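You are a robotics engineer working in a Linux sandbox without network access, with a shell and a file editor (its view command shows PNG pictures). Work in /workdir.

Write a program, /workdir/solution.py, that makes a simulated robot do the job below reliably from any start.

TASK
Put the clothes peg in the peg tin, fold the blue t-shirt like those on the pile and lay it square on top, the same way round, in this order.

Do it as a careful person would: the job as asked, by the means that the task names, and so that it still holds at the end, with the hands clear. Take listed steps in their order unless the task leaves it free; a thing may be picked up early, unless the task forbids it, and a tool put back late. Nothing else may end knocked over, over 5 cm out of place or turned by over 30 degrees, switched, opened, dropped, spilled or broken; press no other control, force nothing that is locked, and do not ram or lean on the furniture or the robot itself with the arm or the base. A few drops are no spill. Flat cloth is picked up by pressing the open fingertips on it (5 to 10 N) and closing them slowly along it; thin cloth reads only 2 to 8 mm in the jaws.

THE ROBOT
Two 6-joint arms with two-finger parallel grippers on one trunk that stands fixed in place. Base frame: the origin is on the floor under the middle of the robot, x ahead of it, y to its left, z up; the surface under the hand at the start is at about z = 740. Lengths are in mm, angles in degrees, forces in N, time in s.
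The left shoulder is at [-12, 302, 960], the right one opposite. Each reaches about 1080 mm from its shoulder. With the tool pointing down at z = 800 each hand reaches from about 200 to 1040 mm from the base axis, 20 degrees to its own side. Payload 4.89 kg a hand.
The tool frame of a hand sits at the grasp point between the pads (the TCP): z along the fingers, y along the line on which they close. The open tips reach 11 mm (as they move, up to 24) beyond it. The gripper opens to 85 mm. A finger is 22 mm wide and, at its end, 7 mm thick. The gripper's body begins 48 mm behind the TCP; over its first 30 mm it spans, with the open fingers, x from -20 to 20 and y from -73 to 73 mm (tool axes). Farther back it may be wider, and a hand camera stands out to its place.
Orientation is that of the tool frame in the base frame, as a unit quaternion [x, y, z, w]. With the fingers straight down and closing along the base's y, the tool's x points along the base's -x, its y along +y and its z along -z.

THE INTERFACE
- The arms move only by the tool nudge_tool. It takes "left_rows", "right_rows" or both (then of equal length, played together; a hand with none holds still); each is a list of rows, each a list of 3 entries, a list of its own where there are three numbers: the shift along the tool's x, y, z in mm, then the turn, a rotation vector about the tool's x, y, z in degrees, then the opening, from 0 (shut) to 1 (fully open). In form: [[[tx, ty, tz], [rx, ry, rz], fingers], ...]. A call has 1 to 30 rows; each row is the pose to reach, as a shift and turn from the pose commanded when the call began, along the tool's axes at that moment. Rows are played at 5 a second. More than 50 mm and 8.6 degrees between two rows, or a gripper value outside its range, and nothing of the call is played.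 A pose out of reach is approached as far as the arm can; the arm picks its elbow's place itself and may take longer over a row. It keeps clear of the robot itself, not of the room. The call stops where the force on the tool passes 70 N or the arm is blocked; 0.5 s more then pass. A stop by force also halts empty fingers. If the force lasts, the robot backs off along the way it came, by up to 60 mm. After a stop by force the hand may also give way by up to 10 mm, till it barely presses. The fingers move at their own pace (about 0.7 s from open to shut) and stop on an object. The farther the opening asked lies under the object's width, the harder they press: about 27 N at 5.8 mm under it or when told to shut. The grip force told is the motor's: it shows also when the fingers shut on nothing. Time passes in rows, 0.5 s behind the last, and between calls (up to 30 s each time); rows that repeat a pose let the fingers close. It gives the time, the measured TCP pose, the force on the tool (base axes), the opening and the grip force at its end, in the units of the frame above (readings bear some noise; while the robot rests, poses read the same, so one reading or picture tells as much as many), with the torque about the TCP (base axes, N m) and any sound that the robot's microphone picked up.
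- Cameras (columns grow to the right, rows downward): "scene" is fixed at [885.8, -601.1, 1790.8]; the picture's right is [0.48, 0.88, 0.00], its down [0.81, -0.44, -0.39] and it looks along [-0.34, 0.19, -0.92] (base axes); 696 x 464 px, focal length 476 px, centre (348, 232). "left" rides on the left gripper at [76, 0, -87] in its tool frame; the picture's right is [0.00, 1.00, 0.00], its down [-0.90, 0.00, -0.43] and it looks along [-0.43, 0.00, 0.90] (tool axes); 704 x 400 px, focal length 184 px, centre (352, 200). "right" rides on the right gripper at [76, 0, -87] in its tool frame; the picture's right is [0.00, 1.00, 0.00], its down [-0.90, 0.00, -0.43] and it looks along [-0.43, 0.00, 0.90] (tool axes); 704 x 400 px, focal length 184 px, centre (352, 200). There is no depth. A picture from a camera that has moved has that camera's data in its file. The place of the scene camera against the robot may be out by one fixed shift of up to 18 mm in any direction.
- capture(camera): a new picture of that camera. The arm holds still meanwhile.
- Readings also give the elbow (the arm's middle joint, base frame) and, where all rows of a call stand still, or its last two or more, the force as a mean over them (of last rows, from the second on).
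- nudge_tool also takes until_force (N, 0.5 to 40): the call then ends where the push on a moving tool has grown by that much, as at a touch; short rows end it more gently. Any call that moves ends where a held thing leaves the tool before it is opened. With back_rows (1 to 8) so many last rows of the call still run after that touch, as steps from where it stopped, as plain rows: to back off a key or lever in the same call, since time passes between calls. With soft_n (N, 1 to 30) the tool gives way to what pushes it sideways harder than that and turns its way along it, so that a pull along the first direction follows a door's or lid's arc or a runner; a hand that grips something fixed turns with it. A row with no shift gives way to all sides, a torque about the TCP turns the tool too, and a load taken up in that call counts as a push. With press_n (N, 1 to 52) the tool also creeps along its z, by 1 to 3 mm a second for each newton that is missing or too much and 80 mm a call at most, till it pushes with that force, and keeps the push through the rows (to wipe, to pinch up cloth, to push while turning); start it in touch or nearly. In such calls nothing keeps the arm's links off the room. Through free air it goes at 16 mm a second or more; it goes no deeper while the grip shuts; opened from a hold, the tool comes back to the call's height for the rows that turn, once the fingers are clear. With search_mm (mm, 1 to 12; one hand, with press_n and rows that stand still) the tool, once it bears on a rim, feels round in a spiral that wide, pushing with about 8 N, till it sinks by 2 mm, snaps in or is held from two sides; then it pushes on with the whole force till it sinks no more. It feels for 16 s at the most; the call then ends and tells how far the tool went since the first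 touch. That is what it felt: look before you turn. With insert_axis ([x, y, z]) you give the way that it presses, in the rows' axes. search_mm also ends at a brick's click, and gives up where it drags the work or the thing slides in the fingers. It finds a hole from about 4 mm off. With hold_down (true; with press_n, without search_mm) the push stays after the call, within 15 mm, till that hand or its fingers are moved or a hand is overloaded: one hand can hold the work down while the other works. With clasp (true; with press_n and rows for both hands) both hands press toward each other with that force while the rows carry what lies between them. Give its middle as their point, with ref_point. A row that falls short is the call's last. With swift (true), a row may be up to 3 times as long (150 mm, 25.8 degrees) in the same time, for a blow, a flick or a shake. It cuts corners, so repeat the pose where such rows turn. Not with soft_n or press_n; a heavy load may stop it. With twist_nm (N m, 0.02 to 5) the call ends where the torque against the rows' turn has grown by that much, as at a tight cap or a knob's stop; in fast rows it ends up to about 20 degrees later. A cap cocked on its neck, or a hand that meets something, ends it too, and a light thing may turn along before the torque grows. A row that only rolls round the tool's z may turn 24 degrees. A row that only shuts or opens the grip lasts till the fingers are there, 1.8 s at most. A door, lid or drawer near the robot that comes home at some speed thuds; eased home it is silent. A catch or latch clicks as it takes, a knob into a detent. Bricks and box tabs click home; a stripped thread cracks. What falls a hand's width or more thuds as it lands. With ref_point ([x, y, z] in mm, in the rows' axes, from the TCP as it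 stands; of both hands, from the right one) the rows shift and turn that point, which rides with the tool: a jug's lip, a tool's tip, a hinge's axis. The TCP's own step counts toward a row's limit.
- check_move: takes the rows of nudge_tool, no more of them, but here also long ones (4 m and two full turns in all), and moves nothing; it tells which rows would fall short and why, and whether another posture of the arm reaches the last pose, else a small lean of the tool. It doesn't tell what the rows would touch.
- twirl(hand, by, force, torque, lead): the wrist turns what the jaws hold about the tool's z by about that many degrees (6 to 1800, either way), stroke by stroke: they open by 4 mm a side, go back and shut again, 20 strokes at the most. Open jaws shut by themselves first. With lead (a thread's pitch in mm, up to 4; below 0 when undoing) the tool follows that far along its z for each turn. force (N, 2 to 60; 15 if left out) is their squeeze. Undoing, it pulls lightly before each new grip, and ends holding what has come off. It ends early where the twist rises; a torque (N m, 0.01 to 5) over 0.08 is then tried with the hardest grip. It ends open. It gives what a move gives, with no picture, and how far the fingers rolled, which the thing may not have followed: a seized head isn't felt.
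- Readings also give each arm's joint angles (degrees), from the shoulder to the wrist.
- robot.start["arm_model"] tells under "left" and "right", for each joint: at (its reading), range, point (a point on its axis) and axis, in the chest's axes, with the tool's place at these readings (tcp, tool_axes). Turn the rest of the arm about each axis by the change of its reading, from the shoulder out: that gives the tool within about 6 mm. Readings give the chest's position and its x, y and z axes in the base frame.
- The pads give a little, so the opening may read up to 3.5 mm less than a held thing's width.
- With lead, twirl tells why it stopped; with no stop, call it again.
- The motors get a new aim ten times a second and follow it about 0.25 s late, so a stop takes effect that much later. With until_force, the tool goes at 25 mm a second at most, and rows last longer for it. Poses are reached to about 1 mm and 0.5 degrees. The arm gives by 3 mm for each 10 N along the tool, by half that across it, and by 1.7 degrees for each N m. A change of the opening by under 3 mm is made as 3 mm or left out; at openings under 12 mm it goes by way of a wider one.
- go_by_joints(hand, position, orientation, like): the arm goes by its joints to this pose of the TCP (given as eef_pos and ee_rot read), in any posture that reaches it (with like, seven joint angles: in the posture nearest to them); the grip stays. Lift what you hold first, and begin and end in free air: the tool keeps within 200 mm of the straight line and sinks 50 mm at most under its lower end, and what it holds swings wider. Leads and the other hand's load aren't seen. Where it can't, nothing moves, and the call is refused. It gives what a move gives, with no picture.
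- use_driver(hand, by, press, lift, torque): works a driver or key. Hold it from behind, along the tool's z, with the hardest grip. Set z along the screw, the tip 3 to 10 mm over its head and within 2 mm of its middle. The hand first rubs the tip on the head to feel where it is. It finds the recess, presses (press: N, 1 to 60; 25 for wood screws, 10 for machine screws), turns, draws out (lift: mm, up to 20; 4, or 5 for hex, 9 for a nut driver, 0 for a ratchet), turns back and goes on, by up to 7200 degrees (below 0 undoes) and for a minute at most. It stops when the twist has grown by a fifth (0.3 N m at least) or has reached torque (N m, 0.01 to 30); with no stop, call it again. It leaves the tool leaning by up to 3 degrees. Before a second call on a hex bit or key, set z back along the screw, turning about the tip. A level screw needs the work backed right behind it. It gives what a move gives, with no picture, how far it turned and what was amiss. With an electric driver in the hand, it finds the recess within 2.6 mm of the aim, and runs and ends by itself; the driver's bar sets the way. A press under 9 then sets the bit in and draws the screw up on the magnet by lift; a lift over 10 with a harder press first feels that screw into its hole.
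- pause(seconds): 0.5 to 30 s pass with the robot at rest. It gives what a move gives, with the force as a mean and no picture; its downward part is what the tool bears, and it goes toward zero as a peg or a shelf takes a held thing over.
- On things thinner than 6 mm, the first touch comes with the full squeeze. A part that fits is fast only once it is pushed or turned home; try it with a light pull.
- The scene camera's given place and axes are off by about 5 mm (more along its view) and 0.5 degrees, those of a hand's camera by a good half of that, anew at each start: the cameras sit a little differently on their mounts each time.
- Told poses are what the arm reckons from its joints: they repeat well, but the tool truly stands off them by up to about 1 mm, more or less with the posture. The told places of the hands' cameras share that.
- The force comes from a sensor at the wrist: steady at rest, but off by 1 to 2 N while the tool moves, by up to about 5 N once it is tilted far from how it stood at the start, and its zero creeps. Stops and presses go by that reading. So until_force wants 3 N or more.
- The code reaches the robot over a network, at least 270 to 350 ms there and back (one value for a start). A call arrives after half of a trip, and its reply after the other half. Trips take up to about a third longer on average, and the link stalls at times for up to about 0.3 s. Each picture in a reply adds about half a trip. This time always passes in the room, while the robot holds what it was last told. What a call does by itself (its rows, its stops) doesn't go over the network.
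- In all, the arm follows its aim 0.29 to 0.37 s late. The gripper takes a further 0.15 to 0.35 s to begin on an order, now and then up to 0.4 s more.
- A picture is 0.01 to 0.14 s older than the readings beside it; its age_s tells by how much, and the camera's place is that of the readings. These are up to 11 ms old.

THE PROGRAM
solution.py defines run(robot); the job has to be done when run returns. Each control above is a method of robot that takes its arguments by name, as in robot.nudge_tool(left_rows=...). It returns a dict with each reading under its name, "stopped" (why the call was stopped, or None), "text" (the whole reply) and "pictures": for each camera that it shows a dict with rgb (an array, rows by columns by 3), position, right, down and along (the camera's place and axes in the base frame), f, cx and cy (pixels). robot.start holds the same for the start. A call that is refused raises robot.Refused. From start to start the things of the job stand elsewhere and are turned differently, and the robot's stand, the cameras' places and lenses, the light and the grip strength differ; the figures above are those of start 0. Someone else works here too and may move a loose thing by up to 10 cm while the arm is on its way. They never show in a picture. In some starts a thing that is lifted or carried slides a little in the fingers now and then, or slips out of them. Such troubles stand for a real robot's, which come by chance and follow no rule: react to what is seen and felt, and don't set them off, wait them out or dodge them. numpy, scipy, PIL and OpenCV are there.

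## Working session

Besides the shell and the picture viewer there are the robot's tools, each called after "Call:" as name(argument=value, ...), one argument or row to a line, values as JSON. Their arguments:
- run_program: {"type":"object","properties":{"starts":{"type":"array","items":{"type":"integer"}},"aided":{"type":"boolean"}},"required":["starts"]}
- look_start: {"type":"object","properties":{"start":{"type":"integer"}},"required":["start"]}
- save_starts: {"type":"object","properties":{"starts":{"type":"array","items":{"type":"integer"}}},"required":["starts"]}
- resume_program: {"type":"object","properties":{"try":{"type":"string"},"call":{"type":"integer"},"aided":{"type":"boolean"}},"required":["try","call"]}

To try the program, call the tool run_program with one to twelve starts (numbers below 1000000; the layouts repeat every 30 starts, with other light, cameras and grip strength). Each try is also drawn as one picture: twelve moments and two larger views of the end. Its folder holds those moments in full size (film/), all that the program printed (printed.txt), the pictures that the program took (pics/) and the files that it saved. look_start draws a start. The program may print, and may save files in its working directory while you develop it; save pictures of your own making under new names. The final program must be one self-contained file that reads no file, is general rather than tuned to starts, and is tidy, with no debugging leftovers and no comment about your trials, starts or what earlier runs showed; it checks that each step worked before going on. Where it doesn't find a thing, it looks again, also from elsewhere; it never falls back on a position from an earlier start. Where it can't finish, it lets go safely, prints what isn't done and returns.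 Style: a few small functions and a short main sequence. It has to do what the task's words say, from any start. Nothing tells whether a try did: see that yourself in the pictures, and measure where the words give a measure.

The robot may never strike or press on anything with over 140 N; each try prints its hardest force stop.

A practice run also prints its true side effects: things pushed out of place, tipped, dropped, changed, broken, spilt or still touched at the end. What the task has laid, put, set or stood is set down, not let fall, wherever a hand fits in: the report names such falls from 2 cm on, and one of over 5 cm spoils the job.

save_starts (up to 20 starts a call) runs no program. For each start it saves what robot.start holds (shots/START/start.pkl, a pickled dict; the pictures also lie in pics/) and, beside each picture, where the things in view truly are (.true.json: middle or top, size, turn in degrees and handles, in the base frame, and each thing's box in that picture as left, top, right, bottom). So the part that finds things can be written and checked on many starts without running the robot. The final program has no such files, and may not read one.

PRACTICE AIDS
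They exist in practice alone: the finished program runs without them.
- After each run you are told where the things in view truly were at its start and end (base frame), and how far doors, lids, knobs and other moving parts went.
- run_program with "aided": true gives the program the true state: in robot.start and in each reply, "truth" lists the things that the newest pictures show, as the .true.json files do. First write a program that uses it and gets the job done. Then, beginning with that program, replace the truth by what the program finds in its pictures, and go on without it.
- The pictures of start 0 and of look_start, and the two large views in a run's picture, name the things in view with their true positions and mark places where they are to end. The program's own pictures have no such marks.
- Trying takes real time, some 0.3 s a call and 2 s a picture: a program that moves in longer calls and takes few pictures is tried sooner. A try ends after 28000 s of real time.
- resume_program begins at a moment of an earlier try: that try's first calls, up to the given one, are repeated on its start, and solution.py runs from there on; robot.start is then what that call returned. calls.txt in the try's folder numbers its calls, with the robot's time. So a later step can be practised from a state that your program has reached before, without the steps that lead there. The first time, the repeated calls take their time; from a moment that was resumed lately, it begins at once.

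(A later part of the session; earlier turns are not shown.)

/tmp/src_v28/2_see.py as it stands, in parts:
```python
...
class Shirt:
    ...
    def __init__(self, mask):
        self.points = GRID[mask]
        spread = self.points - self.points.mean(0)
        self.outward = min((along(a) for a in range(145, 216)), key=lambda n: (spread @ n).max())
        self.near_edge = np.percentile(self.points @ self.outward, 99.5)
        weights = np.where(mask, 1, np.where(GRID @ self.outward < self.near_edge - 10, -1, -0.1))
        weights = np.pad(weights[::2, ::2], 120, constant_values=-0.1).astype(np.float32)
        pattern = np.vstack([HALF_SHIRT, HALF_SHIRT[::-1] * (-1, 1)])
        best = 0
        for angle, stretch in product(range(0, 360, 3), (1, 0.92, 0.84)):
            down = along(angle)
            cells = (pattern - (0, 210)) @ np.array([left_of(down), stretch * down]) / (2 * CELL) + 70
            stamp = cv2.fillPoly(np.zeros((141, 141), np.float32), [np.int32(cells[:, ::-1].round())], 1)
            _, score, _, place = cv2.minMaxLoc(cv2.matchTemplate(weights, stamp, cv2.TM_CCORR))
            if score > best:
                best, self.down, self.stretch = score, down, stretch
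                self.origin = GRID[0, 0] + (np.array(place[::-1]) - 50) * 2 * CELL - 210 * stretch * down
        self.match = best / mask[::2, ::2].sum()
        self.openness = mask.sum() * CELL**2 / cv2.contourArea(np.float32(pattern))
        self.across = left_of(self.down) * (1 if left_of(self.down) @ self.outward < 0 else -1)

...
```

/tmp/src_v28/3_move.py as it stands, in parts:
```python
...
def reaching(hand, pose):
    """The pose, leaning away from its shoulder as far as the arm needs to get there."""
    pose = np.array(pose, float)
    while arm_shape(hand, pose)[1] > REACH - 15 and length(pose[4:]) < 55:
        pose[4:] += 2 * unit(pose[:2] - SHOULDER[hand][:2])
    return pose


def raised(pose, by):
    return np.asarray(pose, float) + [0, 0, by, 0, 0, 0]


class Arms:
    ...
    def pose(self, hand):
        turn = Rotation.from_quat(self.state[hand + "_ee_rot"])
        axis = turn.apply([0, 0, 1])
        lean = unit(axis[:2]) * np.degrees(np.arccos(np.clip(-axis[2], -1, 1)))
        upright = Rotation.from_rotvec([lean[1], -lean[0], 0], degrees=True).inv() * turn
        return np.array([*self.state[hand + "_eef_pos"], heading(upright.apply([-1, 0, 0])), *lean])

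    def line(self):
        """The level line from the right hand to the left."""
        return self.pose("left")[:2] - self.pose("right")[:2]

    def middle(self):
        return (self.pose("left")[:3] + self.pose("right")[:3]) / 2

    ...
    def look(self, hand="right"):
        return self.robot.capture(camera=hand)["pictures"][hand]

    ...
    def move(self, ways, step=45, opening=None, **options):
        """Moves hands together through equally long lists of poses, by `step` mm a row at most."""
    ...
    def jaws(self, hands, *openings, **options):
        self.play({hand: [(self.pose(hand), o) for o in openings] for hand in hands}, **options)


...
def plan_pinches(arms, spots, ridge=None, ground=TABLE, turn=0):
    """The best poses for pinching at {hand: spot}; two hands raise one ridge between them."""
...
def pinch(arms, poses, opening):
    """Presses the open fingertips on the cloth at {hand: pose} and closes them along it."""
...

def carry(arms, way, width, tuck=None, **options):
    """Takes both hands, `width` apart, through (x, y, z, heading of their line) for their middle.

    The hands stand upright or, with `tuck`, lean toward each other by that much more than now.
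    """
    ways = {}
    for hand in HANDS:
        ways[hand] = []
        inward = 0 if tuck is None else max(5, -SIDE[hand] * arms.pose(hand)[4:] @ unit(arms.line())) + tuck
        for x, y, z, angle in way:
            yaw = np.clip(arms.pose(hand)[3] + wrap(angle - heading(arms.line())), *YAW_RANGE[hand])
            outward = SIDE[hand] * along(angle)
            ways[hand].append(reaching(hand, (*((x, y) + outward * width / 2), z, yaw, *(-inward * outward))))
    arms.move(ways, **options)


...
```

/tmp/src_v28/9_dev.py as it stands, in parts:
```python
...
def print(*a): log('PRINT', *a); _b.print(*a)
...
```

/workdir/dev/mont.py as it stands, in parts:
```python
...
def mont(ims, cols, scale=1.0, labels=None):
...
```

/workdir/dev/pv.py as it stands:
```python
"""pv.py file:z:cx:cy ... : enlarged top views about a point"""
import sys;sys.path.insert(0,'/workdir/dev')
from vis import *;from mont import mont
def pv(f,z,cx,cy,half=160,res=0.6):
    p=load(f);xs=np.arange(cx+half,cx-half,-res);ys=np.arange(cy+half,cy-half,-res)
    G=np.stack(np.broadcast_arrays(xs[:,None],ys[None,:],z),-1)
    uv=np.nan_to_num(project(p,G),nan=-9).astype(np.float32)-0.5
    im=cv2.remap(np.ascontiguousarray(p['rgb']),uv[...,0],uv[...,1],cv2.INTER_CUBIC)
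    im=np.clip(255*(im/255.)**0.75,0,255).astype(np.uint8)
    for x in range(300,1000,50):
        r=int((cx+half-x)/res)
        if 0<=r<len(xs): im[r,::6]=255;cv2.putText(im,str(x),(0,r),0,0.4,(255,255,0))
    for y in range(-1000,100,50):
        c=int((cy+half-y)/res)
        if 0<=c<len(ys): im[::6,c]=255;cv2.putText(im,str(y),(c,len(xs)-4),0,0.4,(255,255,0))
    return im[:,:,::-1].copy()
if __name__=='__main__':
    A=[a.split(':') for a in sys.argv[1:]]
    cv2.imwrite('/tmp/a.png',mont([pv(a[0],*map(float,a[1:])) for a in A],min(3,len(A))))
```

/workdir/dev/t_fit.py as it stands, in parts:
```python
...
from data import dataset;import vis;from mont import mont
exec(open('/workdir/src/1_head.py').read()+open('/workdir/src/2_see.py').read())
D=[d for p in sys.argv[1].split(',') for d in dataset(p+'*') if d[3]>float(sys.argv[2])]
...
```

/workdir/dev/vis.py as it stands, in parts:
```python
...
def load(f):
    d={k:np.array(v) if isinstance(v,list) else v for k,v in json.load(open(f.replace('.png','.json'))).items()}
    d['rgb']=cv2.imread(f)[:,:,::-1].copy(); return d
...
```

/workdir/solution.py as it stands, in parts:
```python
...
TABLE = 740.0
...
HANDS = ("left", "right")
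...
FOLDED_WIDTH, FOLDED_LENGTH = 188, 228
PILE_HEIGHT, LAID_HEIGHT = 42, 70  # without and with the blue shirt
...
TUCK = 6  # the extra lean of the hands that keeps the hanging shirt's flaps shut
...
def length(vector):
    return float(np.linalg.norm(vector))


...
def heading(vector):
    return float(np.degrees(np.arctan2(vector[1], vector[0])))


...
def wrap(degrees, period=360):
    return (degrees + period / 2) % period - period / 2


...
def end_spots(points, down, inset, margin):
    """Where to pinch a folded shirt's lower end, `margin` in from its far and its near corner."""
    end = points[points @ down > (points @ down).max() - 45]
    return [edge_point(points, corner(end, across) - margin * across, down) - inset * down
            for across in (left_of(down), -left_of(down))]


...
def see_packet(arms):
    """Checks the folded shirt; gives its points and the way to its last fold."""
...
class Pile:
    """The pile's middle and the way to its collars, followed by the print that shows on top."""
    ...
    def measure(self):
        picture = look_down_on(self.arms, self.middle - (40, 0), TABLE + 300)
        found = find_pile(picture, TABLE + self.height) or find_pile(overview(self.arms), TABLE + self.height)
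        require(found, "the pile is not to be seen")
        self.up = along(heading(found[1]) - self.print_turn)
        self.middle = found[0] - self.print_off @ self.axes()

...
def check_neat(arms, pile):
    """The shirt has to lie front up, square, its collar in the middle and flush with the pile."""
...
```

```bash
cd /workdir; sed -n 85,96p runs/028_start27/calls.txt | cut -c1-150; python - <<'E'
import re
p='src/2_see.py';s=open(p).read()
s=s.replace("        best = 0\n","        best = -np.inf\n");open(p,'w').write(s)
p='src/3_move.py';s=open(p).read()
s=s.replace("def carry(arms, way, width, tuck=None, **options):","def carry(arms, way, width, tuck=None, lean=(0, 0), **options):")
s=s.replace("z, yaw, *(-inward * outward))))","z, yaw, *(lean - inward * outward))))")
open(p,'w').write(s)
E
cat > dev/x1.py <<'E'

def lay_on_pile(arms, points, down, pile):
    up, angle = pile.up, heading(pile.up) + 90
    spots = dict(zip(HANDS, end_spots(points, down, INSET, MARGIN)))
    pinch(arms, plan_pinches(arms, spots, ground=TABLE + 5, turn=wrap(heading(up) - heading(down))), BITE)
    start, width = arms.middle()[:2], length(arms.line()) + 1
    turn = wrap(angle - heading(arms.line()))
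    top = TABLE + PILE_HEIGHT + 24
    edge = pile.middle - up * FOLDED_LENGTH / 2
    hung, beyond = start - 140 * down, edge + 250 * up
    carry(arms, [(*(start - 25 * down), TABLE + 90, angle - turn), (*hung, TABLE + 270, angle - turn),
                 (*((hung + beyond) / 2), top + 245, angle - turn / 2), (*beyond, top + 245, angle)],
          width, tuck=TUCK, step=28)
    carry(arms, [(*beyond, top + 160, angle), (*(edge + (END + 35) * up), top + ZEND + 27, angle),
                 (*(edge + END * up), top + ZEND + 8, angle), (*(edge + END * up), top + ZEND, angle)],
          width, tuck=0, lean=LEAN * up, step=np.array([20, 22, 15, 15]))
    if PICS: arms.look()
    arms.jaws(HANDS, OPEN)
    ends = {h: arms.pose(h) + [*(-WIPE * up), RISE, 0, 0, 0] for h in HANDS}
    arms.move({h: [reaching(h, raised(ends[h], by)) for by in (0, 40, 170)] for h in HANDS}, step=np.array([12, 20, 45]))

def entry(arms):
    points, down = see_packet(arms)
    pile = Pile(arms); pile.middle = np.array([490., -345]); pile.measure()
    lay_on_pile(arms, points, down, pile)
    try: check_neat(arms, pile)
    except Setback as e: print(e)
    _b.print([l for l in open('log.txt') if l.startswith('R laid') or ' cap ' in l][-2:])
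PICS = False
E
cat > dev/x.sh <<'E'
#!/bin/bash
cd /workdir; cat src/[1-4]_*.py src/9_dev.py dev/$1 > solution.py; echo "$2" >> solution.py; python -c "import ast;ast.parse(open('solution.py').read())"
E
chmod +x dev/x.sh; dev/x.sh x1.py "TUCK,INSET,MARGIN,BITE=6,15,22,0.65; END,ZEND,LEAN,OPEN,WIPE,RISE=28,17,0,0.5,8,8"
```

```text
85 288.9 s nudge_tool
86 296.1 s nudge_tool
87 298.2 s nudge_tool
88 301.9 s nudge_tool
89 302.2 s capture
90 306.8 s nudge_tool
91 311.5 s nudge_tool
92 317.8 s nudge_tool
93 323.5 s nudge_tool
94 326.0 s nudge_tool
95 329.1 s nudge_tool
96 332.7 s nudge_tool
```

Call:
resume_program(
  try="028_start27",
  call=89,
  aided=true,
)

```text
start 27: the program ran to its end; ended at 341 s after 13 calls; force stops 0; side effects: tee pile was pushed out of place; picture: runs/029_start27/film.png
truly, at the start (base frame, mm): clothes peg middle [553.0, -152.0, 748.0], turned -122.0 degrees; peg tin middle [713.0, -760.0, 765.0], turned -102.0 degrees; blue t-shirt middle [561.0, -371.0, 772.0], its own corners (two of the hem, then the upper outer ends) [[482.0, -375.0, 741.0], [554.0, -367.0, 741.0], [610.0, -469.0, 741.0], [506.0, -294.0, 741.0]], the middle of its top edge [645.0, -394.0, 745.0], 20% lying open; folded t-shirt middle [489.0, -782.0, 771.0], turned -90.0 degrees; folded t-shirt middle [491.0, -782.0, 750.0], turned -91.0 degrees; coffee jug middle [827.0, 200.0, 975.0], turned 0.0 degrees
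truly, at the end (base frame, mm): clothes peg middle [715.0, -760.0, 752.0], turned -180.0 degrees; peg tin middle [713.0, -760.0, 765.0], turned -102.0 degrees; blue t-shirt middle [469.0, -341.0, 797.0], its own corners (two of the hem, then the upper outer ends) [[565.0, -300.0, 788.0], [558.0, -387.0, 788.0], [520.0, -302.0, 806.0], [480.0, -363.0, 799.0]], the middle of its top edge [579.0, -337.0, 783.0], 26% lying open; folded t-shirt middle [489.0, -339.0, 771.0], turned -89.0 degrees; folded t-shirt middle [493.0, -337.0, 750.0], turned -89.0 degrees; coffee jug middle [827.0, 200.0, 975.0], turned 0.0 degrees; tablet dish middle [690.0, 395.0, 910.0], turned 180.0 degrees
truly, parts that move: radio volume knob turns from 0 (shut) to 270 (open) degrees: 0 at the start, 0 to 0 on the way, 0 at the end
['#13 cap right (489, -339, -89) (493, -337, -89) [[565, -300, 788], [558, -387, 788], [520, -302, 806], [480, -363, 799]] [579.0, -337.0, 783.0] 0.26 826.0 [[386, -429, 809], [560, -434, 793], [564, -244, 788], [381, -264, 801]]\n', 'R laid [-2.0, 1.0, -11.0, 4.0] [184.0, 184.0, 178.0, 178.0, 170.0, 168.0, 168.0] 2.0 0.41 11.0 -0.5 [-11.0, 10.0]\n']
```

```bash
cd /workdir; ls runs/029_start27/film runs/029_start27/pics; cat > dev/lastview.py <<'E'
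"""lastview.py RUN..: last hand picture, rectified, and the scene at the end"""
import sys,glob;sys.path.insert(0,'/workdir/dev')
from pv import *
ims=[];names=[]
for r in sys.argv[1:]:
  for d in sorted(glob.glob(f'/workdir/runs/{r}_start*')):
    f=sorted(glob.glob(d+'/pics/*_right.png'))[-1];p=load(f)
    ims.append(cv2.resize(pv(f,798,*p['position'][:2],165,0.75),(400,400)));names.append(d[14:])
cv2.imwrite('/tmp/a.png',mont(ims,4,1,names))
E
python dev/lastview.py 029
```

```text
runs/029_start27/film:
00_0s.png
01_16s.png
02_38s.png
03_62s.png
04_82s.png
05_106s.png
06_128s.png
07_162s.png
08_200s.png
09_246s.png
10_296s.png
11_341s.png

runs/029_start27/pics:
119_right.json
119_right.png
121_right.json
121_right.png
123_right.json
123_right.png
134_right.json
134_right.png
```

View /workdir/runs/029_start27/film.png

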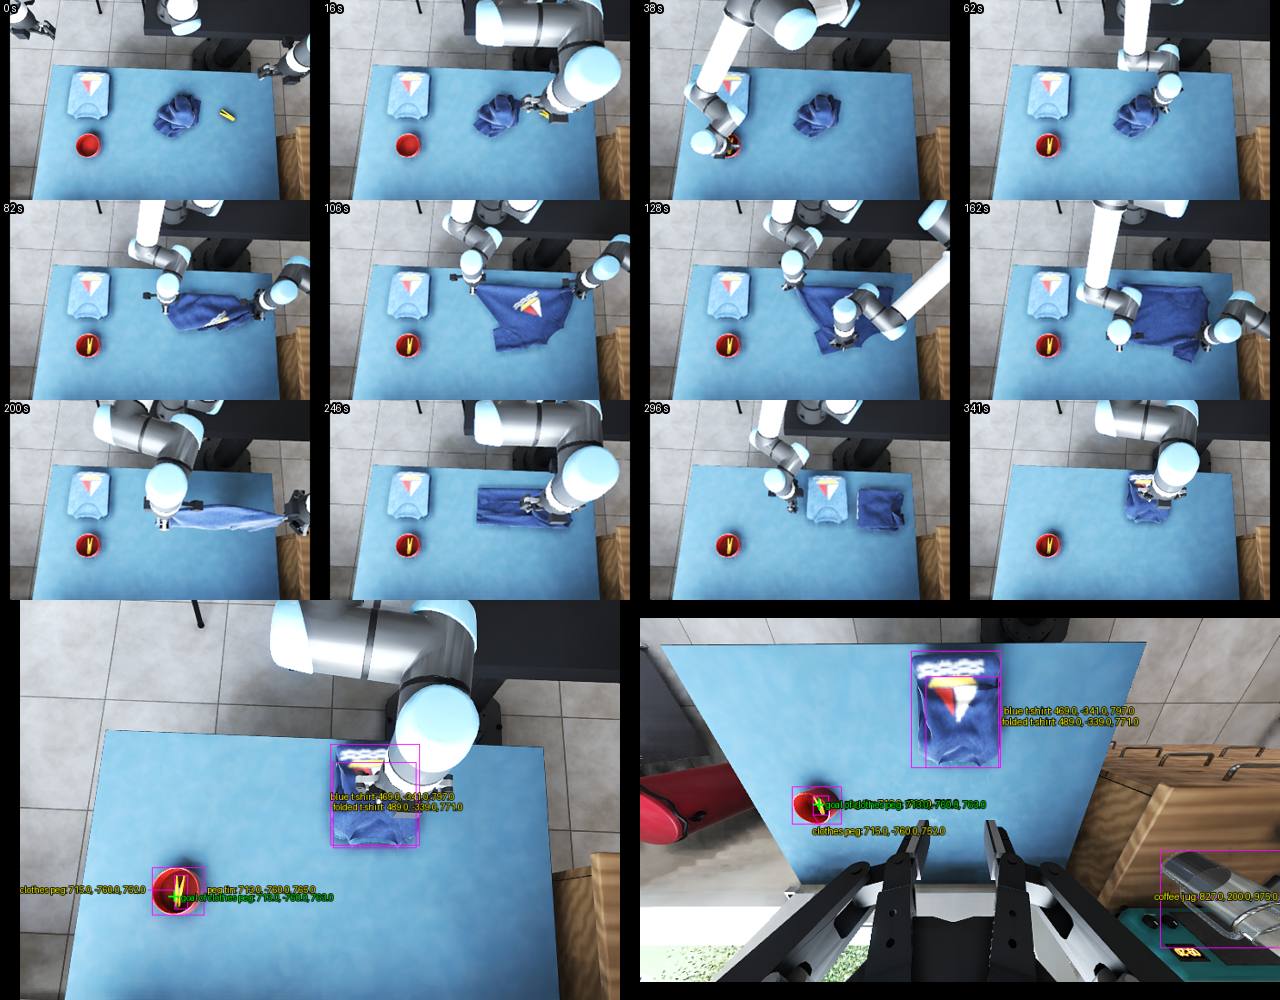

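View /tmp/a.png

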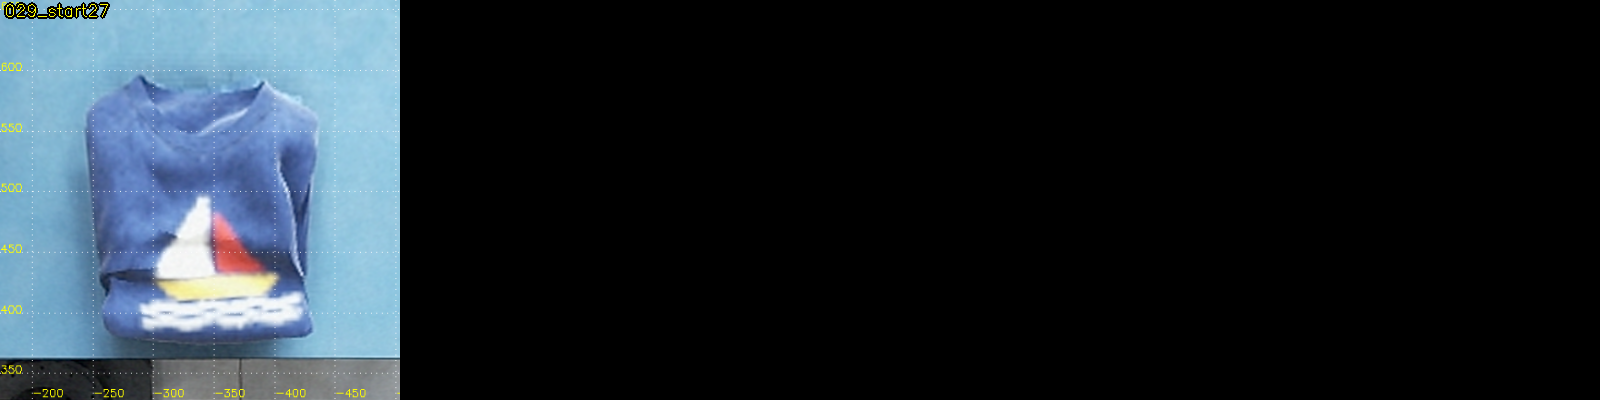

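```bash
cd /workdir; dev/x.sh x1.py "TUCK,INSET,MARGIN,BITE=6,15,22,0.65; END,ZEND,LEAN,OPEN,WIPE,RISE=16,12,35,0.4,30,15"
```

```text
(no output)
```

Call:
resume_program(
  try="028_start27",
  call=89,
  aided=true,
)

```text
start 27: the program crashed; ended at 328 s after 8 calls; force stops 0; side effects: tee pile was pushed out of place; boat tee is still touched; picture: runs/030_start27/film.png
truly, at the start (base frame, mm): clothes peg middle [553.0, -152.0, 748.0], turned -122.0 degrees; peg tin middle [713.0, -760.0, 765.0], turned -102.0 degrees; blue t-shirt middle [561.0, -371.0, 772.0], its own corners (two of the hem, then the upper outer ends) [[482.0, -375.0, 741.0], [554.0, -367.0, 741.0], [610.0, -469.0, 741.0], [506.0, -294.0, 741.0]], the middle of its top edge [645.0, -394.0, 745.0], 20% lying open; folded t-shirt middle [489.0, -782.0, 771.0], turned -90.0 degrees; folded t-shirt middle [491.0, -782.0, 750.0], turned -91.0 degrees; coffee jug middle [827.0, 200.0, 975.0], turned 0.0 degrees
truly, at the end (base frame, mm): clothes peg middle [715.0, -760.0, 752.0], turned -180.0 degrees; peg tin middle [713.0, -760.0, 765.0], turned -102.0 degrees; blue t-shirt middle [530.0, -340.0, 809.0], its own corners (two of the hem, then the upper outer ends) [[618.0, -292.0, 778.0], [616.0, -383.0, 771.0], [573.0, -300.0, 803.0], [537.0, -362.0, 803.0]], the middle of its top edge [629.0, -332.0, 768.0], 23% lying open; folded t-shirt middle [489.0, -339.0, 771.0], turned -89.0 degrees; folded t-shirt middle [493.0, -337.0, 750.0], turned -89.0 degrees
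Traceback (most recent call last):
  File "solution.py", line 860, in run
    entry(arms)
    ~~~~~^^^^^^
  File "solution.py", line 886, in entry
    lay_on_pile(arms, points, down, pile)
    ~~~~~~~~~~~^^^^^^^^^^^^^^^^^^^^^^^^^^
  File "solution.py", line 875, in lay_on_pile
    carry(arms, [(*beyond, top + 160, angle), (*(edge + (END + 35) * up), top + ZEND + 27, angle),
    ~~~~~^^^^^^^^^^^^^^^^^^^^^^^^^^^^^^^^^^^^^^^^^^^^^^^^^^^^^^^^^^^^^^^^^^^^^^^^^^^^^^^^^^^^^^^^^
  File "solution.py", line 432, in carry
    arms.move(ways, **options)
    ~~~~~~~~~^^^^^^^^^^^^^^^^^
  File "solution.py", line 367, in move
    self.play({hand: [(pose, self.opening[hand] if opening is None else opening)
    ~~~~~~~~~^^^^^^^^^^^^^^^^^^^^^^^^^^^^^^^^^^^^^^^^^^^^^^^^^^^^^^^^^^^^^^^^^^^
  File "solution.py", line 359, in play
    require(short < 15 or "press_n" in options, f"the {hand} hand fell short")
    ~~~~~~~^^^^^^^^^^^^^^^^^^^^^^^^^^^^^^^^^^^^^^^^^^^^^^^^^^^^^^^^^^^^^^^^^^^
  File "solution.py", line 49, in require
    raise Setback(complaint)
<run_path>.Setback: the left hand fell short
```

```bash
cd /workdir; dev/x.sh x1.py "TUCK,INSET,MARGIN,BITE=6,15,22,0.65; END,ZEND,LEAN,OPEN,WIPE,RISE=30,22,0,0.36,30,8"
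```

```text
(no output)
```

Call:
resume_program(
  try="028_start27",
  call=89,
  aided=true,
)

```text
start 27: the program ran to its end; ended at 341 s after 13 calls; force stops 0; side effects: tee pile was pushed out of place; picture: runs/031_start27/film.png
truly, at the start (base frame, mm): clothes peg middle [553.0, -152.0, 748.0], turned -122.0 degrees; peg tin middle [713.0, -760.0, 765.0], turned -102.0 degrees; blue t-shirt middle [561.0, -371.0, 772.0], its own corners (two of the hem, then the upper outer ends) [[482.0, -375.0, 741.0], [554.0, -367.0, 741.0], [610.0, -469.0, 741.0], [506.0, -294.0, 741.0]], the middle of its top edge [645.0, -394.0, 745.0], 20% lying open; folded t-shirt middle [489.0, -782.0, 771.0], turned -90.0 degrees; folded t-shirt middle [491.0, -782.0, 750.0], turned -91.0 degrees; coffee jug middle [827.0, 200.0, 975.0], turned 0.0 degrees
truly, at the end (base frame, mm): clothes peg middle [715.0, -760.0, 752.0], turned -180.0 degrees; peg tin middle [713.0, -760.0, 765.0], turned -102.0 degrees; blue t-shirt middle [468.0, -344.0, 796.0], its own corners (two of the hem, then the upper outer ends) [[565.0, -298.0, 787.0], [559.0, -390.0, 789.0], [520.0, -307.0, 803.0], [478.0, -367.0, 799.0]], the middle of its top edge [580.0, -345.0, 783.0], 26% lying open; folded t-shirt middle [489.0, -339.0, 771.0], turned -89.0 degrees; folded t-shirt middle [493.0, -337.0, 750.0], turned -89.0 degrees; coffee jug middle [827.0, 200.0, 975.0], turned 0.0 degrees; tablet dish middle [690.0, 395.0, 910.0], turned 180.0 degrees
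['#13 cap right (489, -339, -89) (493, -337, -89) [[565, -298, 787], [559, -390, 789], [520, -307, 803], [478, -367, 799]] [580.0, -345.0, 783.0] 0.26 822.0 [[565, -434, 790], [574, -259, 789], [380, -265, 802], [382, -431, 808]]\n', 'R laid [-6.0, 4.0, -9.0, 6.0] [184.0, 184.0, 178.0, 174.0, 170.0, 166.0, 166.0] 3.0 -0.27 12.0 -2.0 [-14.0, 7.0]\n']
```

```bash
cd /workdir; python dev/lastview.py 029 030 031; grep -h lay_on runs/030*/log.txt | cut -c1-200
```

```text
#5 [9 t=312] pinch<lay_on_pile l [596, -186, 774, -2, -17, 0] F[0, 0, 1] g55.2/0 r [457, -181, 772, -2, 10, -1] F[2, 0, 1] g55.2/0 gap39/98 
#6 [41 t=317] pinch<lay_on_pile l [595, -186, 772, -2, -17, 0] F[-1, 0, 8] g8.1/29 r [458, -181, 772, -2, 10, 0] F[2, 0, 7] g7.5/23 gap35/97 
#7 [77 t=324] carry<lay_on_pile l [627, -268, 1048, 91, 0, -23] F[0, 0, 0] g6.9/25 r [628, -406, 1049, 90, 0, 15] F[0, -1, 0] g7.2/23 gap58/160 
#8 [104 t=328] carry<lay_on_pile l [447, -270, 856, 91, 35, -22] F[0, -2, 0] g6.3/24 r [460, -407, 863, 91, 35, 16] F[2, 0, -2] g7.2/22 gap54/197 
```

View /tmp/a.png

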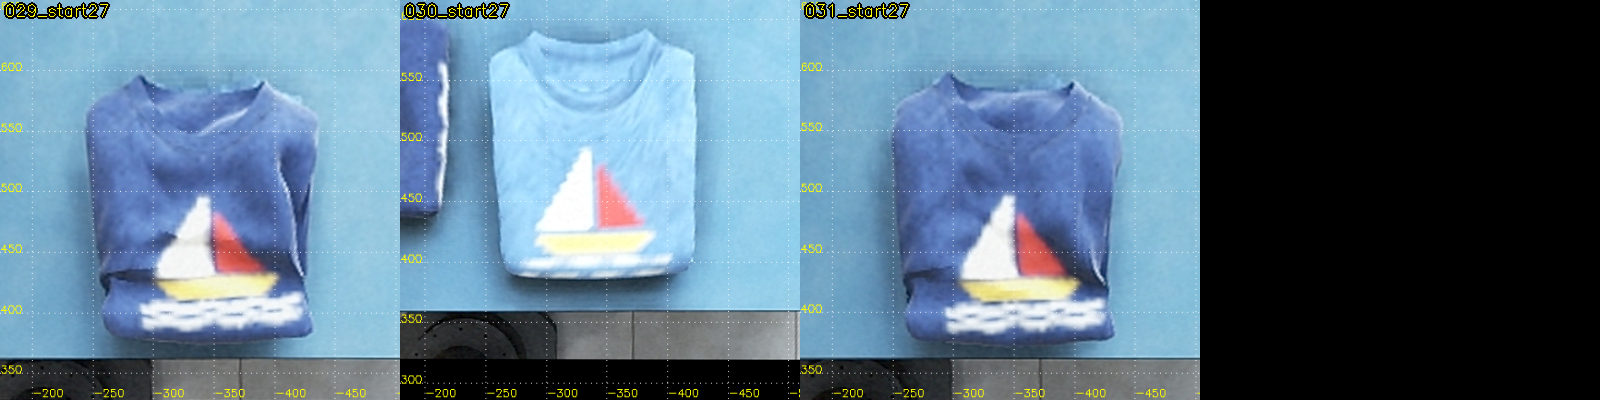

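```bash
cd /workdir; python - <<'E'
p='dev/x1.py';s=open(p).read()
a=s.index("    carry(arms, [(*beyond, top + 160");b=s.index("    if PICS")
s=s[:a]+"""    carry(arms, [(*beyond, top + 160, angle)] + [(*(edge + e * up), top + z, angle) for e, z in WAY],
          width, tuck=0, lean=LEAN * up, step=np.array([20, 22] + [12] * (len(WAY) - 1)))
"""+s[b:]
open(p,'w').write(s)
E
dev/x.sh x1.py "TUCK,INSET,MARGIN,BITE=6,15,22,0.65; WAY=[(66,40),(40,20),(14,17)];LEAN,OPEN,WIPE,RISE=0,0.36,20,8"
```

```text
(no output)
```

Call:
resume_program(
  try="028_start27",
  call=89,
  aided=true,
)

```text
start 27: the program ran to its end; ended at 342 s after 13 calls; force stops 0; side effects: tee pile was pushed out of place; picture: runs/032_start27/film.png
truly, at the start (base frame, mm): clothes peg middle [553.0, -152.0, 748.0], turned -122.0 degrees; peg tin middle [713.0, -760.0, 765.0], turned -102.0 degrees; blue t-shirt middle [561.0, -371.0, 772.0], its own corners (two of the hem, then the upper outer ends) [[482.0, -375.0, 741.0], [554.0, -367.0, 741.0], [610.0, -469.0, 741.0], [506.0, -294.0, 741.0]], the middle of its top edge [645.0, -394.0, 745.0], 20% lying open; folded t-shirt middle [489.0, -782.0, 771.0], turned -90.0 degrees; folded t-shirt middle [491.0, -782.0, 750.0], turned -91.0 degrees; coffee jug middle [827.0, 200.0, 975.0], turned 0.0 degrees
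truly, at the end (base frame, mm): clothes peg middle [715.0, -760.0, 752.0], turned -180.0 degrees; peg tin middle [713.0, -760.0, 765.0], turned -102.0 degrees; blue t-shirt middle [457.0, -342.0, 796.0], its own corners (two of the hem, then the upper outer ends) [[553.0, -296.0, 790.0], [551.0, -383.0, 790.0], [507.0, -302.0, 803.0], [472.0, -364.0, 800.0]], the middle of its top edge [564.0, -339.0, 784.0], 26% lying open; folded t-shirt middle [481.0, -339.0, 771.0], turned -89.0 degrees; folded t-shirt middle [485.0, -337.0, 750.0], turned -89.0 degrees; coffee jug middle [827.0, 200.0, 975.0], turned 0.0 degrees; tablet dish middle [690.0, 395.0, 910.0], turned 180.0 degrees
the shirt does not lie neatly on the pile
['#13 cap right (481, -339, -89) (485, -337, -89) [[553, -296, 790], [551, -383, 790], [507, -302, 803], [472, -364, 800]] [564.0, -339.0, 784.0] 0.26 820.0 [[370, -431, 804], [557, -428, 796], [551, -245, 794], [368, -265, 798]]\n', 'R laid [-1.0, 2.0, -27.0, 17.0] [188.0, 184.0, 180.0, 176.0, 172.0, 168.0] 2.0 0.03 4.0 2.0 [-8.0, -14.0]\n']
```

```bash
cd /workdir; dev/x.sh x1.py "TUCK,INSET,MARGIN,BITE=6,10,22,0.55; WAY=[(66,44),(35,28),(22,22)];LEAN,OPEN,WIPE,RISE=10,0.36,25,8"
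```

```text
(no output)
```

Call:
resume_program(
  try="028_start27",
  call=89,
  aided=true,
)

```text
start 27: the program ran to its end; ended at 340 s after 13 calls; force stops 0; side effects: tee pile was pushed out of place; picture: runs/033_start27/film.png
truly, at the start (base frame, mm): clothes peg middle [553.0, -152.0, 748.0], turned -122.0 degrees; peg tin middle [713.0, -760.0, 765.0], turned -102.0 degrees; blue t-shirt middle [561.0, -371.0, 772.0], its own corners (two of the hem, then the upper outer ends) [[482.0, -375.0, 741.0], [554.0, -367.0, 741.0], [610.0, -469.0, 741.0], [506.0, -294.0, 741.0]], the middle of its top edge [645.0, -394.0, 745.0], 20% lying open; folded t-shirt middle [489.0, -782.0, 771.0], turned -90.0 degrees; folded t-shirt middle [491.0, -782.0, 750.0], turned -91.0 degrees; coffee jug middle [827.0, 200.0, 975.0], turned 0.0 degrees
truly, at the end (base frame, mm): clothes peg middle [715.0, -760.0, 752.0], turned -180.0 degrees; peg tin middle [713.0, -760.0, 765.0], turned -102.0 degrees; blue t-shirt middle [474.0, -344.0, 795.0], its own corners (two of the hem, then the upper outer ends) [[570.0, -293.0, 789.0], [572.0, -382.0, 789.0], [522.0, -302.0, 803.0], [484.0, -363.0, 798.0]], the middle of its top edge [582.0, -345.0, 784.0], 26% lying open; folded t-shirt middle [489.0, -339.0, 771.0], turned -89.0 degrees; folded t-shirt middle [493.0, -337.0, 750.0], turned -89.0 degrees; coffee jug middle [827.0, 200.0, 975.0], turned 0.0 degrees; tablet dish middle [690.0, 395.0, 910.0], turned 180.0 degrees
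['#13 cap right (489, -339, -89) (493, -337, -89) [[570, -293, 789], [572, -382, 789], [522, -302, 803], [484, -363, 798]] [582.0, -345.0, 784.0] 0.26 818.0 [[379, -426, 798], [577, -433, 801], [572, -251, 800], [381, -264, 802]]\n', 'R laid [-5.0, 11.0, -11.0, 2.0] [194.0, 188.0, 184.0, 184.0, 176.0, 170.0] 2.0 -2.0 13.0 -2.0 [-18.0, 7.0]\n']
```

```bash
cd /workdir; python dev/lastview.py 029 031 032 033; grep -h lay_on runs/03[23]*/log.txt | cut -c1-200
```

```text
#5 [12 t=312] pinch<lay_on_pile l [597, -186, 775, -2, -17, 0] F[0, 1, 1] g55.2/0 r [457, -181, 772, -2, 10, -1] F[1, 0, 1] g55.2/0 gap38/99 
#6 [53 t=318] pinch<lay_on_pile l [595, -186, 772, -1, -17, 0] F[-1, 0, 7] g7.2/34 r [458, -181, 772, -2, 10, 0] F[2, -1, 8] g7.2/23 gap37/97 
#7 [94 t=324] carry<lay_on_pile l [625, -267, 1048, 91, 0, -23] F[0, 0, 0] g6.3/30 r [629, -406, 1048, 91, 0, 16] F[0, 0, -1] g7.2/23 gap61/161 
#8 [130 t=329] carry<lay_on_pile l [391, -272, 822, 91, 1, -23] F[1, 0, 1] g6.3/30 r [394, -410, 822, 91, 0, 16] F[1, -1, 1] g7.2/23 gap60/159 
#9 [140 t=331] lay_on_pile<entry l [391, -272, 822, 90, 1, -23] F[0, 0, 0] g30.3/0 r [394, -410, 822, 91, 0, 16] F[0, -1, 0] g31.2/0 gap60/159 
#10 [149 t=334] lay_on_pile<entry l [371, -273, 1000, 90, 1, -23] F[0, 1, 0] g30.3/0 r [373, -411, 1001, 90, 0, 16] F[0, -1, -1] g31.2/0 gap60/295 
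#5 [16 t=312] pinch<lay_on_pile l [596, -191, 775, -2, -17, 0] F[0, 0, 2] g47.1/0 r [457, -185, 773, -2, 10, 0] F[1, 0, 1] g47.1/0 gap38/101 
#6 [52 t=316] pinch<lay_on_pile l [595, -191, 772, -2, -17, 0] F[-2, 1, 9] g7.5/34 r [457, -185, 772, -2, 10, 0] F[1, -1, 8] g6.9/22 gap36/99 
#7 [95 t=323] carry<lay_on_pile l [627, -266, 1048, 92, 0, -23] F[0, 0, -1] g6.3/30 r [630, -406, 1048, 91, 0, 16] F[0, 0, -1] g6.3/21 gap61/160 
#8 [130 t=328] carry<lay_on_pile l [399, -270, 828, 92, 11, -23] F[1, -1, 0] g6.3/29 r [401, -409, 829, 92, 10, 16] F[1, 0, 0] g6.3/20 gap59/177 
#9 [140 t=329] lay_on_pile<entry l [399, -270, 828, 92, 11, -23] F[1, 0, 0] g30.3/0 r [401, -409, 829, 92, 9, 16] F[1, -1, 0] g30.3/0 gap59/177 
#10 [149 t=332] lay_on_pile<entry l [374, -271, 1006, 92, 11, -22] F[0, 0, 0] g30.3/0 r [375, -410, 1006, 92, 10, 16] F[1, -1, -1] g30.3/0 gap59/307 
```

View /tmp/a.png

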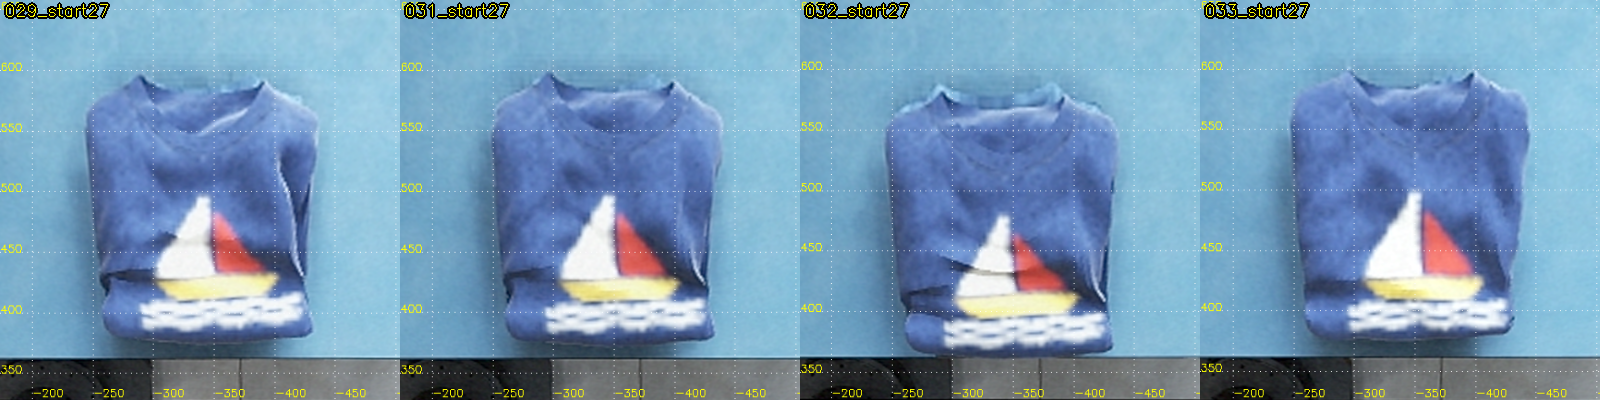

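```bash
cd /workdir; python - <<'E'
p='dev/x1.py';s=open(p).read()
s=s.replace("    arms.jaws(HANDS, OPEN)\n","    if PRE: arms.jaws(HANDS, PRE)\n").replace("step=np.array([12, 20, 45]))","step=np.array([STEP, 20, 45]), opening=OPEN)")
open(p,'w').write(s)
E
dev/x.sh x1.py "TUCK,INSET,MARGIN,BITE=6,15,22,0.65; WAY=[(66,44),(38,28),(28,24)];LEAN,OPEN,WIPE,RISE,PRE,STEP=12,0.36,25,6,0,6"
```

```text
(no output)
```

Call:
resume_program(
  try="028_start27",
  call=89,
  aided=true,
)

```text
start 27: the program ran to its end; ended at 340 s after 12 calls; force stops 0; side effects: tee pile was pushed out of place; picture: runs/034_start27/film.png
truly, at the start (base frame, mm): clothes peg middle [553.0, -152.0, 748.0], turned -122.0 degrees; peg tin middle [713.0, -760.0, 765.0], turned -102.0 degrees; blue t-shirt middle [561.0, -371.0, 772.0], its own corners (two of the hem, then the upper outer ends) [[482.0, -375.0, 741.0], [554.0, -367.0, 741.0], [610.0, -469.0, 741.0], [506.0, -294.0, 741.0]], the middle of its top edge [645.0, -394.0, 745.0], 20% lying open; folded t-shirt middle [489.0, -782.0, 771.0], turned -90.0 degrees; folded t-shirt middle [491.0, -782.0, 750.0], turned -91.0 degrees; coffee jug middle [827.0, 200.0, 975.0], turned 0.0 degrees
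truly, at the end (base frame, mm): clothes peg middle [715.0, -760.0, 752.0], turned -180.0 degrees; peg tin middle [713.0, -760.0, 765.0], turned -102.0 degrees; blue t-shirt middle [474.0, -342.0, 796.0], its own corners (two of the hem, then the upper outer ends) [[573.0, -301.0, 788.0], [571.0, -388.0, 786.0], [524.0, -302.0, 803.0], [486.0, -364.0, 798.0]], the middle of its top edge [584.0, -341.0, 783.0], 26% lying open; folded t-shirt middle [489.0, -339.0, 771.0], turned -89.0 degrees; folded t-shirt middle [493.0, -337.0, 750.0], turned -89.0 degrees; coffee jug middle [827.0, 200.0, 975.0], turned 0.0 degrees; tablet dish middle [690.0, 395.0, 910.0], turned 180.0 degrees
['#12 cap right (489, -339, -89) (493, -337, -89) [[573, -301, 788], [571, -388, 786], [524, -302, 803], [486, -364, 798]] [584.0, -341.0, 783.0] 0.26 820.0 [[386, -431, 804], [573, -430, 799], [577, -253, 791], [383, -265, 797]]\n', 'R laid [-3.0, 2.0, -7.0, 1.0] [186.0, 184.0, 180.0, 176.0, 172.0, 168.0, 168.0] 4.0 0.09 8.0 0.0 [-9.0, 8.0]\n']
```

```bash
cd /workdir; dev/x.sh x1.py "TUCK,INSET,MARGIN,BITE=6,8,28,0.55; WAY=[(66,44),(35,28),(24,24)];LEAN,OPEN,WIPE,RISE,PRE,STEP=12,0.36,25,6,0,6"
```

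```text
(no output)
```

Call:
resume_program(
  try="028_start27",
  call=89,
  aided=true,
)

```text
start 27: the program ran to its end; ended at 339 s after 12 calls; force stops 0; side effects: tee pile was pushed out of place; picture: runs/035_start27/film.png
truly, at the start (base frame, mm): clothes peg middle [553.0, -152.0, 748.0], turned -122.0 degrees; peg tin middle [713.0, -760.0, 765.0], turned -102.0 degrees; blue t-shirt middle [561.0, -371.0, 772.0], its own corners (two of the hem, then the upper outer ends) [[482.0, -375.0, 741.0], [554.0, -367.0, 741.0], [610.0, -469.0, 741.0], [506.0, -294.0, 741.0]], the middle of its top edge [645.0, -394.0, 745.0], 20% lying open; folded t-shirt middle [489.0, -782.0, 771.0], turned -90.0 degrees; folded t-shirt middle [491.0, -782.0, 750.0], turned -91.0 degrees; coffee jug middle [827.0, 200.0, 975.0], turned 0.0 degrees
truly, at the end (base frame, mm): clothes peg middle [715.0, -760.0, 752.0], turned -180.0 degrees; peg tin middle [713.0, -760.0, 765.0], turned -102.0 degrees; blue t-shirt middle [471.0, -339.0, 795.0], its own corners (two of the hem, then the upper outer ends) [[562.0, -278.0, 788.0], [571.0, -383.0, 785.0], [521.0, -297.0, 803.0], [491.0, -364.0, 794.0]], the middle of its top edge [579.0, -328.0, 784.0], 26% lying open; folded t-shirt middle [489.0, -339.0, 771.0], turned -89.0 degrees; folded t-shirt middle [493.0, -337.0, 750.0], turned -89.0 degrees; coffee jug middle [827.0, 200.0, 975.0], turned 0.0 degrees; tablet dish middle [690.0, 395.0, 910.0], turned 180.0 degrees
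['#12 cap right (489, -339, -89) (493, -337, -89) [[562, -278, 788], [571, -383, 785], [521, -297, 803], [491, -364, 794]] [579.0, -328.0, 784.0] 0.26 819.0 [[378, -426, 799], [578, -425, 803], [557, -235, 796], [378, -266, 799]]\n', 'R laid [8.0, -2.0, -14.0, 7.0] [193.0, 191.0, 187.0, 181.0, 179.0, 174.0, 171.0] 2.0 3.0 13.0 2.0 [-10.0, 7.0]\n']
```

```bash
cd /workdir; python dev/lastview.py 033 034 035; grep -h lay_on runs/03[45]*/log.txt | cut -c1-200
```

```text
#5 [12 t=312] pinch<lay_on_pile l [597, -186, 775, -2, -17, 0] F[0, 1, 1] g55.2/0 r [457, -181, 773, -2, 10, 0] F[2, 0, 0] g55.2/0 gap40/99 
#6 [52 t=317] pinch<lay_on_pile l [595, -186, 772, -1, -17, 0] F[0, 1, 7] g7.5/31 r [458, -182, 772, -2, 10, 0] F[2, 0, 7] g7.2/24 gap36/96 
#7 [91 t=323] carry<lay_on_pile l [627, -269, 1047, 91, 0, -22] F[0, 0, 0] g6.9/27 r [631, -405, 1048, 91, -1, 16] F[0, -1, -1] g7.2/23 gap57/162 
#8 [129 t=328] carry<lay_on_pile l [405, -271, 829, 91, 12, -22] F[0, 0, 1] g6.9/27 r [408, -409, 829, 90, 12, 16] F[1, -1, -1] g7.2/23 gap59/178 
#9 [144 t=332] lay_on_pile<entry l [380, -271, 1005, 91, 12, -22] F[0, 0, 0] g30.9/0 r [382, -409, 1006, 90, 12, 16] F[1, 0, 0] g31.2/0 gap58/306 
#5 [16 t=312] pinch<lay_on_pile l [590, -193, 774, -2, -17, 0] F[0, 0, 2] g47.1/0 r [463, -188, 773, -2, 17, -1] F[2, 0, 1] g47.1/0 gap39/102 
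#6 [43 t=316] pinch<lay_on_pile l [590, -193, 774, -2, -17, 0] F[-1, 0, 6] g7.2/34 r [464, -188, 773, -2, 17, -1] F[1, 0, 8] g6.3/24 gap36/102 
#7 [82 t=322] carry<lay_on_pile l [628, -274, 1047, 91, 0, -23] F[1, 0, 0] g6.0/30 r [628, -401, 1048, 91, 0, 23] F[0, -1, -1] g6.0/23 gap58/164 
#8 [114 t=327] carry<lay_on_pile l [400, -276, 830, 91, 12, -22] F[1, 0, 1] g6.0/30 r [404, -403, 829, 91, 12, 23] F[2, -1, 0] g6.0/22 gap58/182 
#9 [131 t=330] lay_on_pile<entry l [376, -276, 1006, 92, 12, -22] F[0, 0, 0] g30.9/0 r [378, -402, 1005, 91, 12, 23] F[1, -1, -1] g31.2/0 gap58/308 
```

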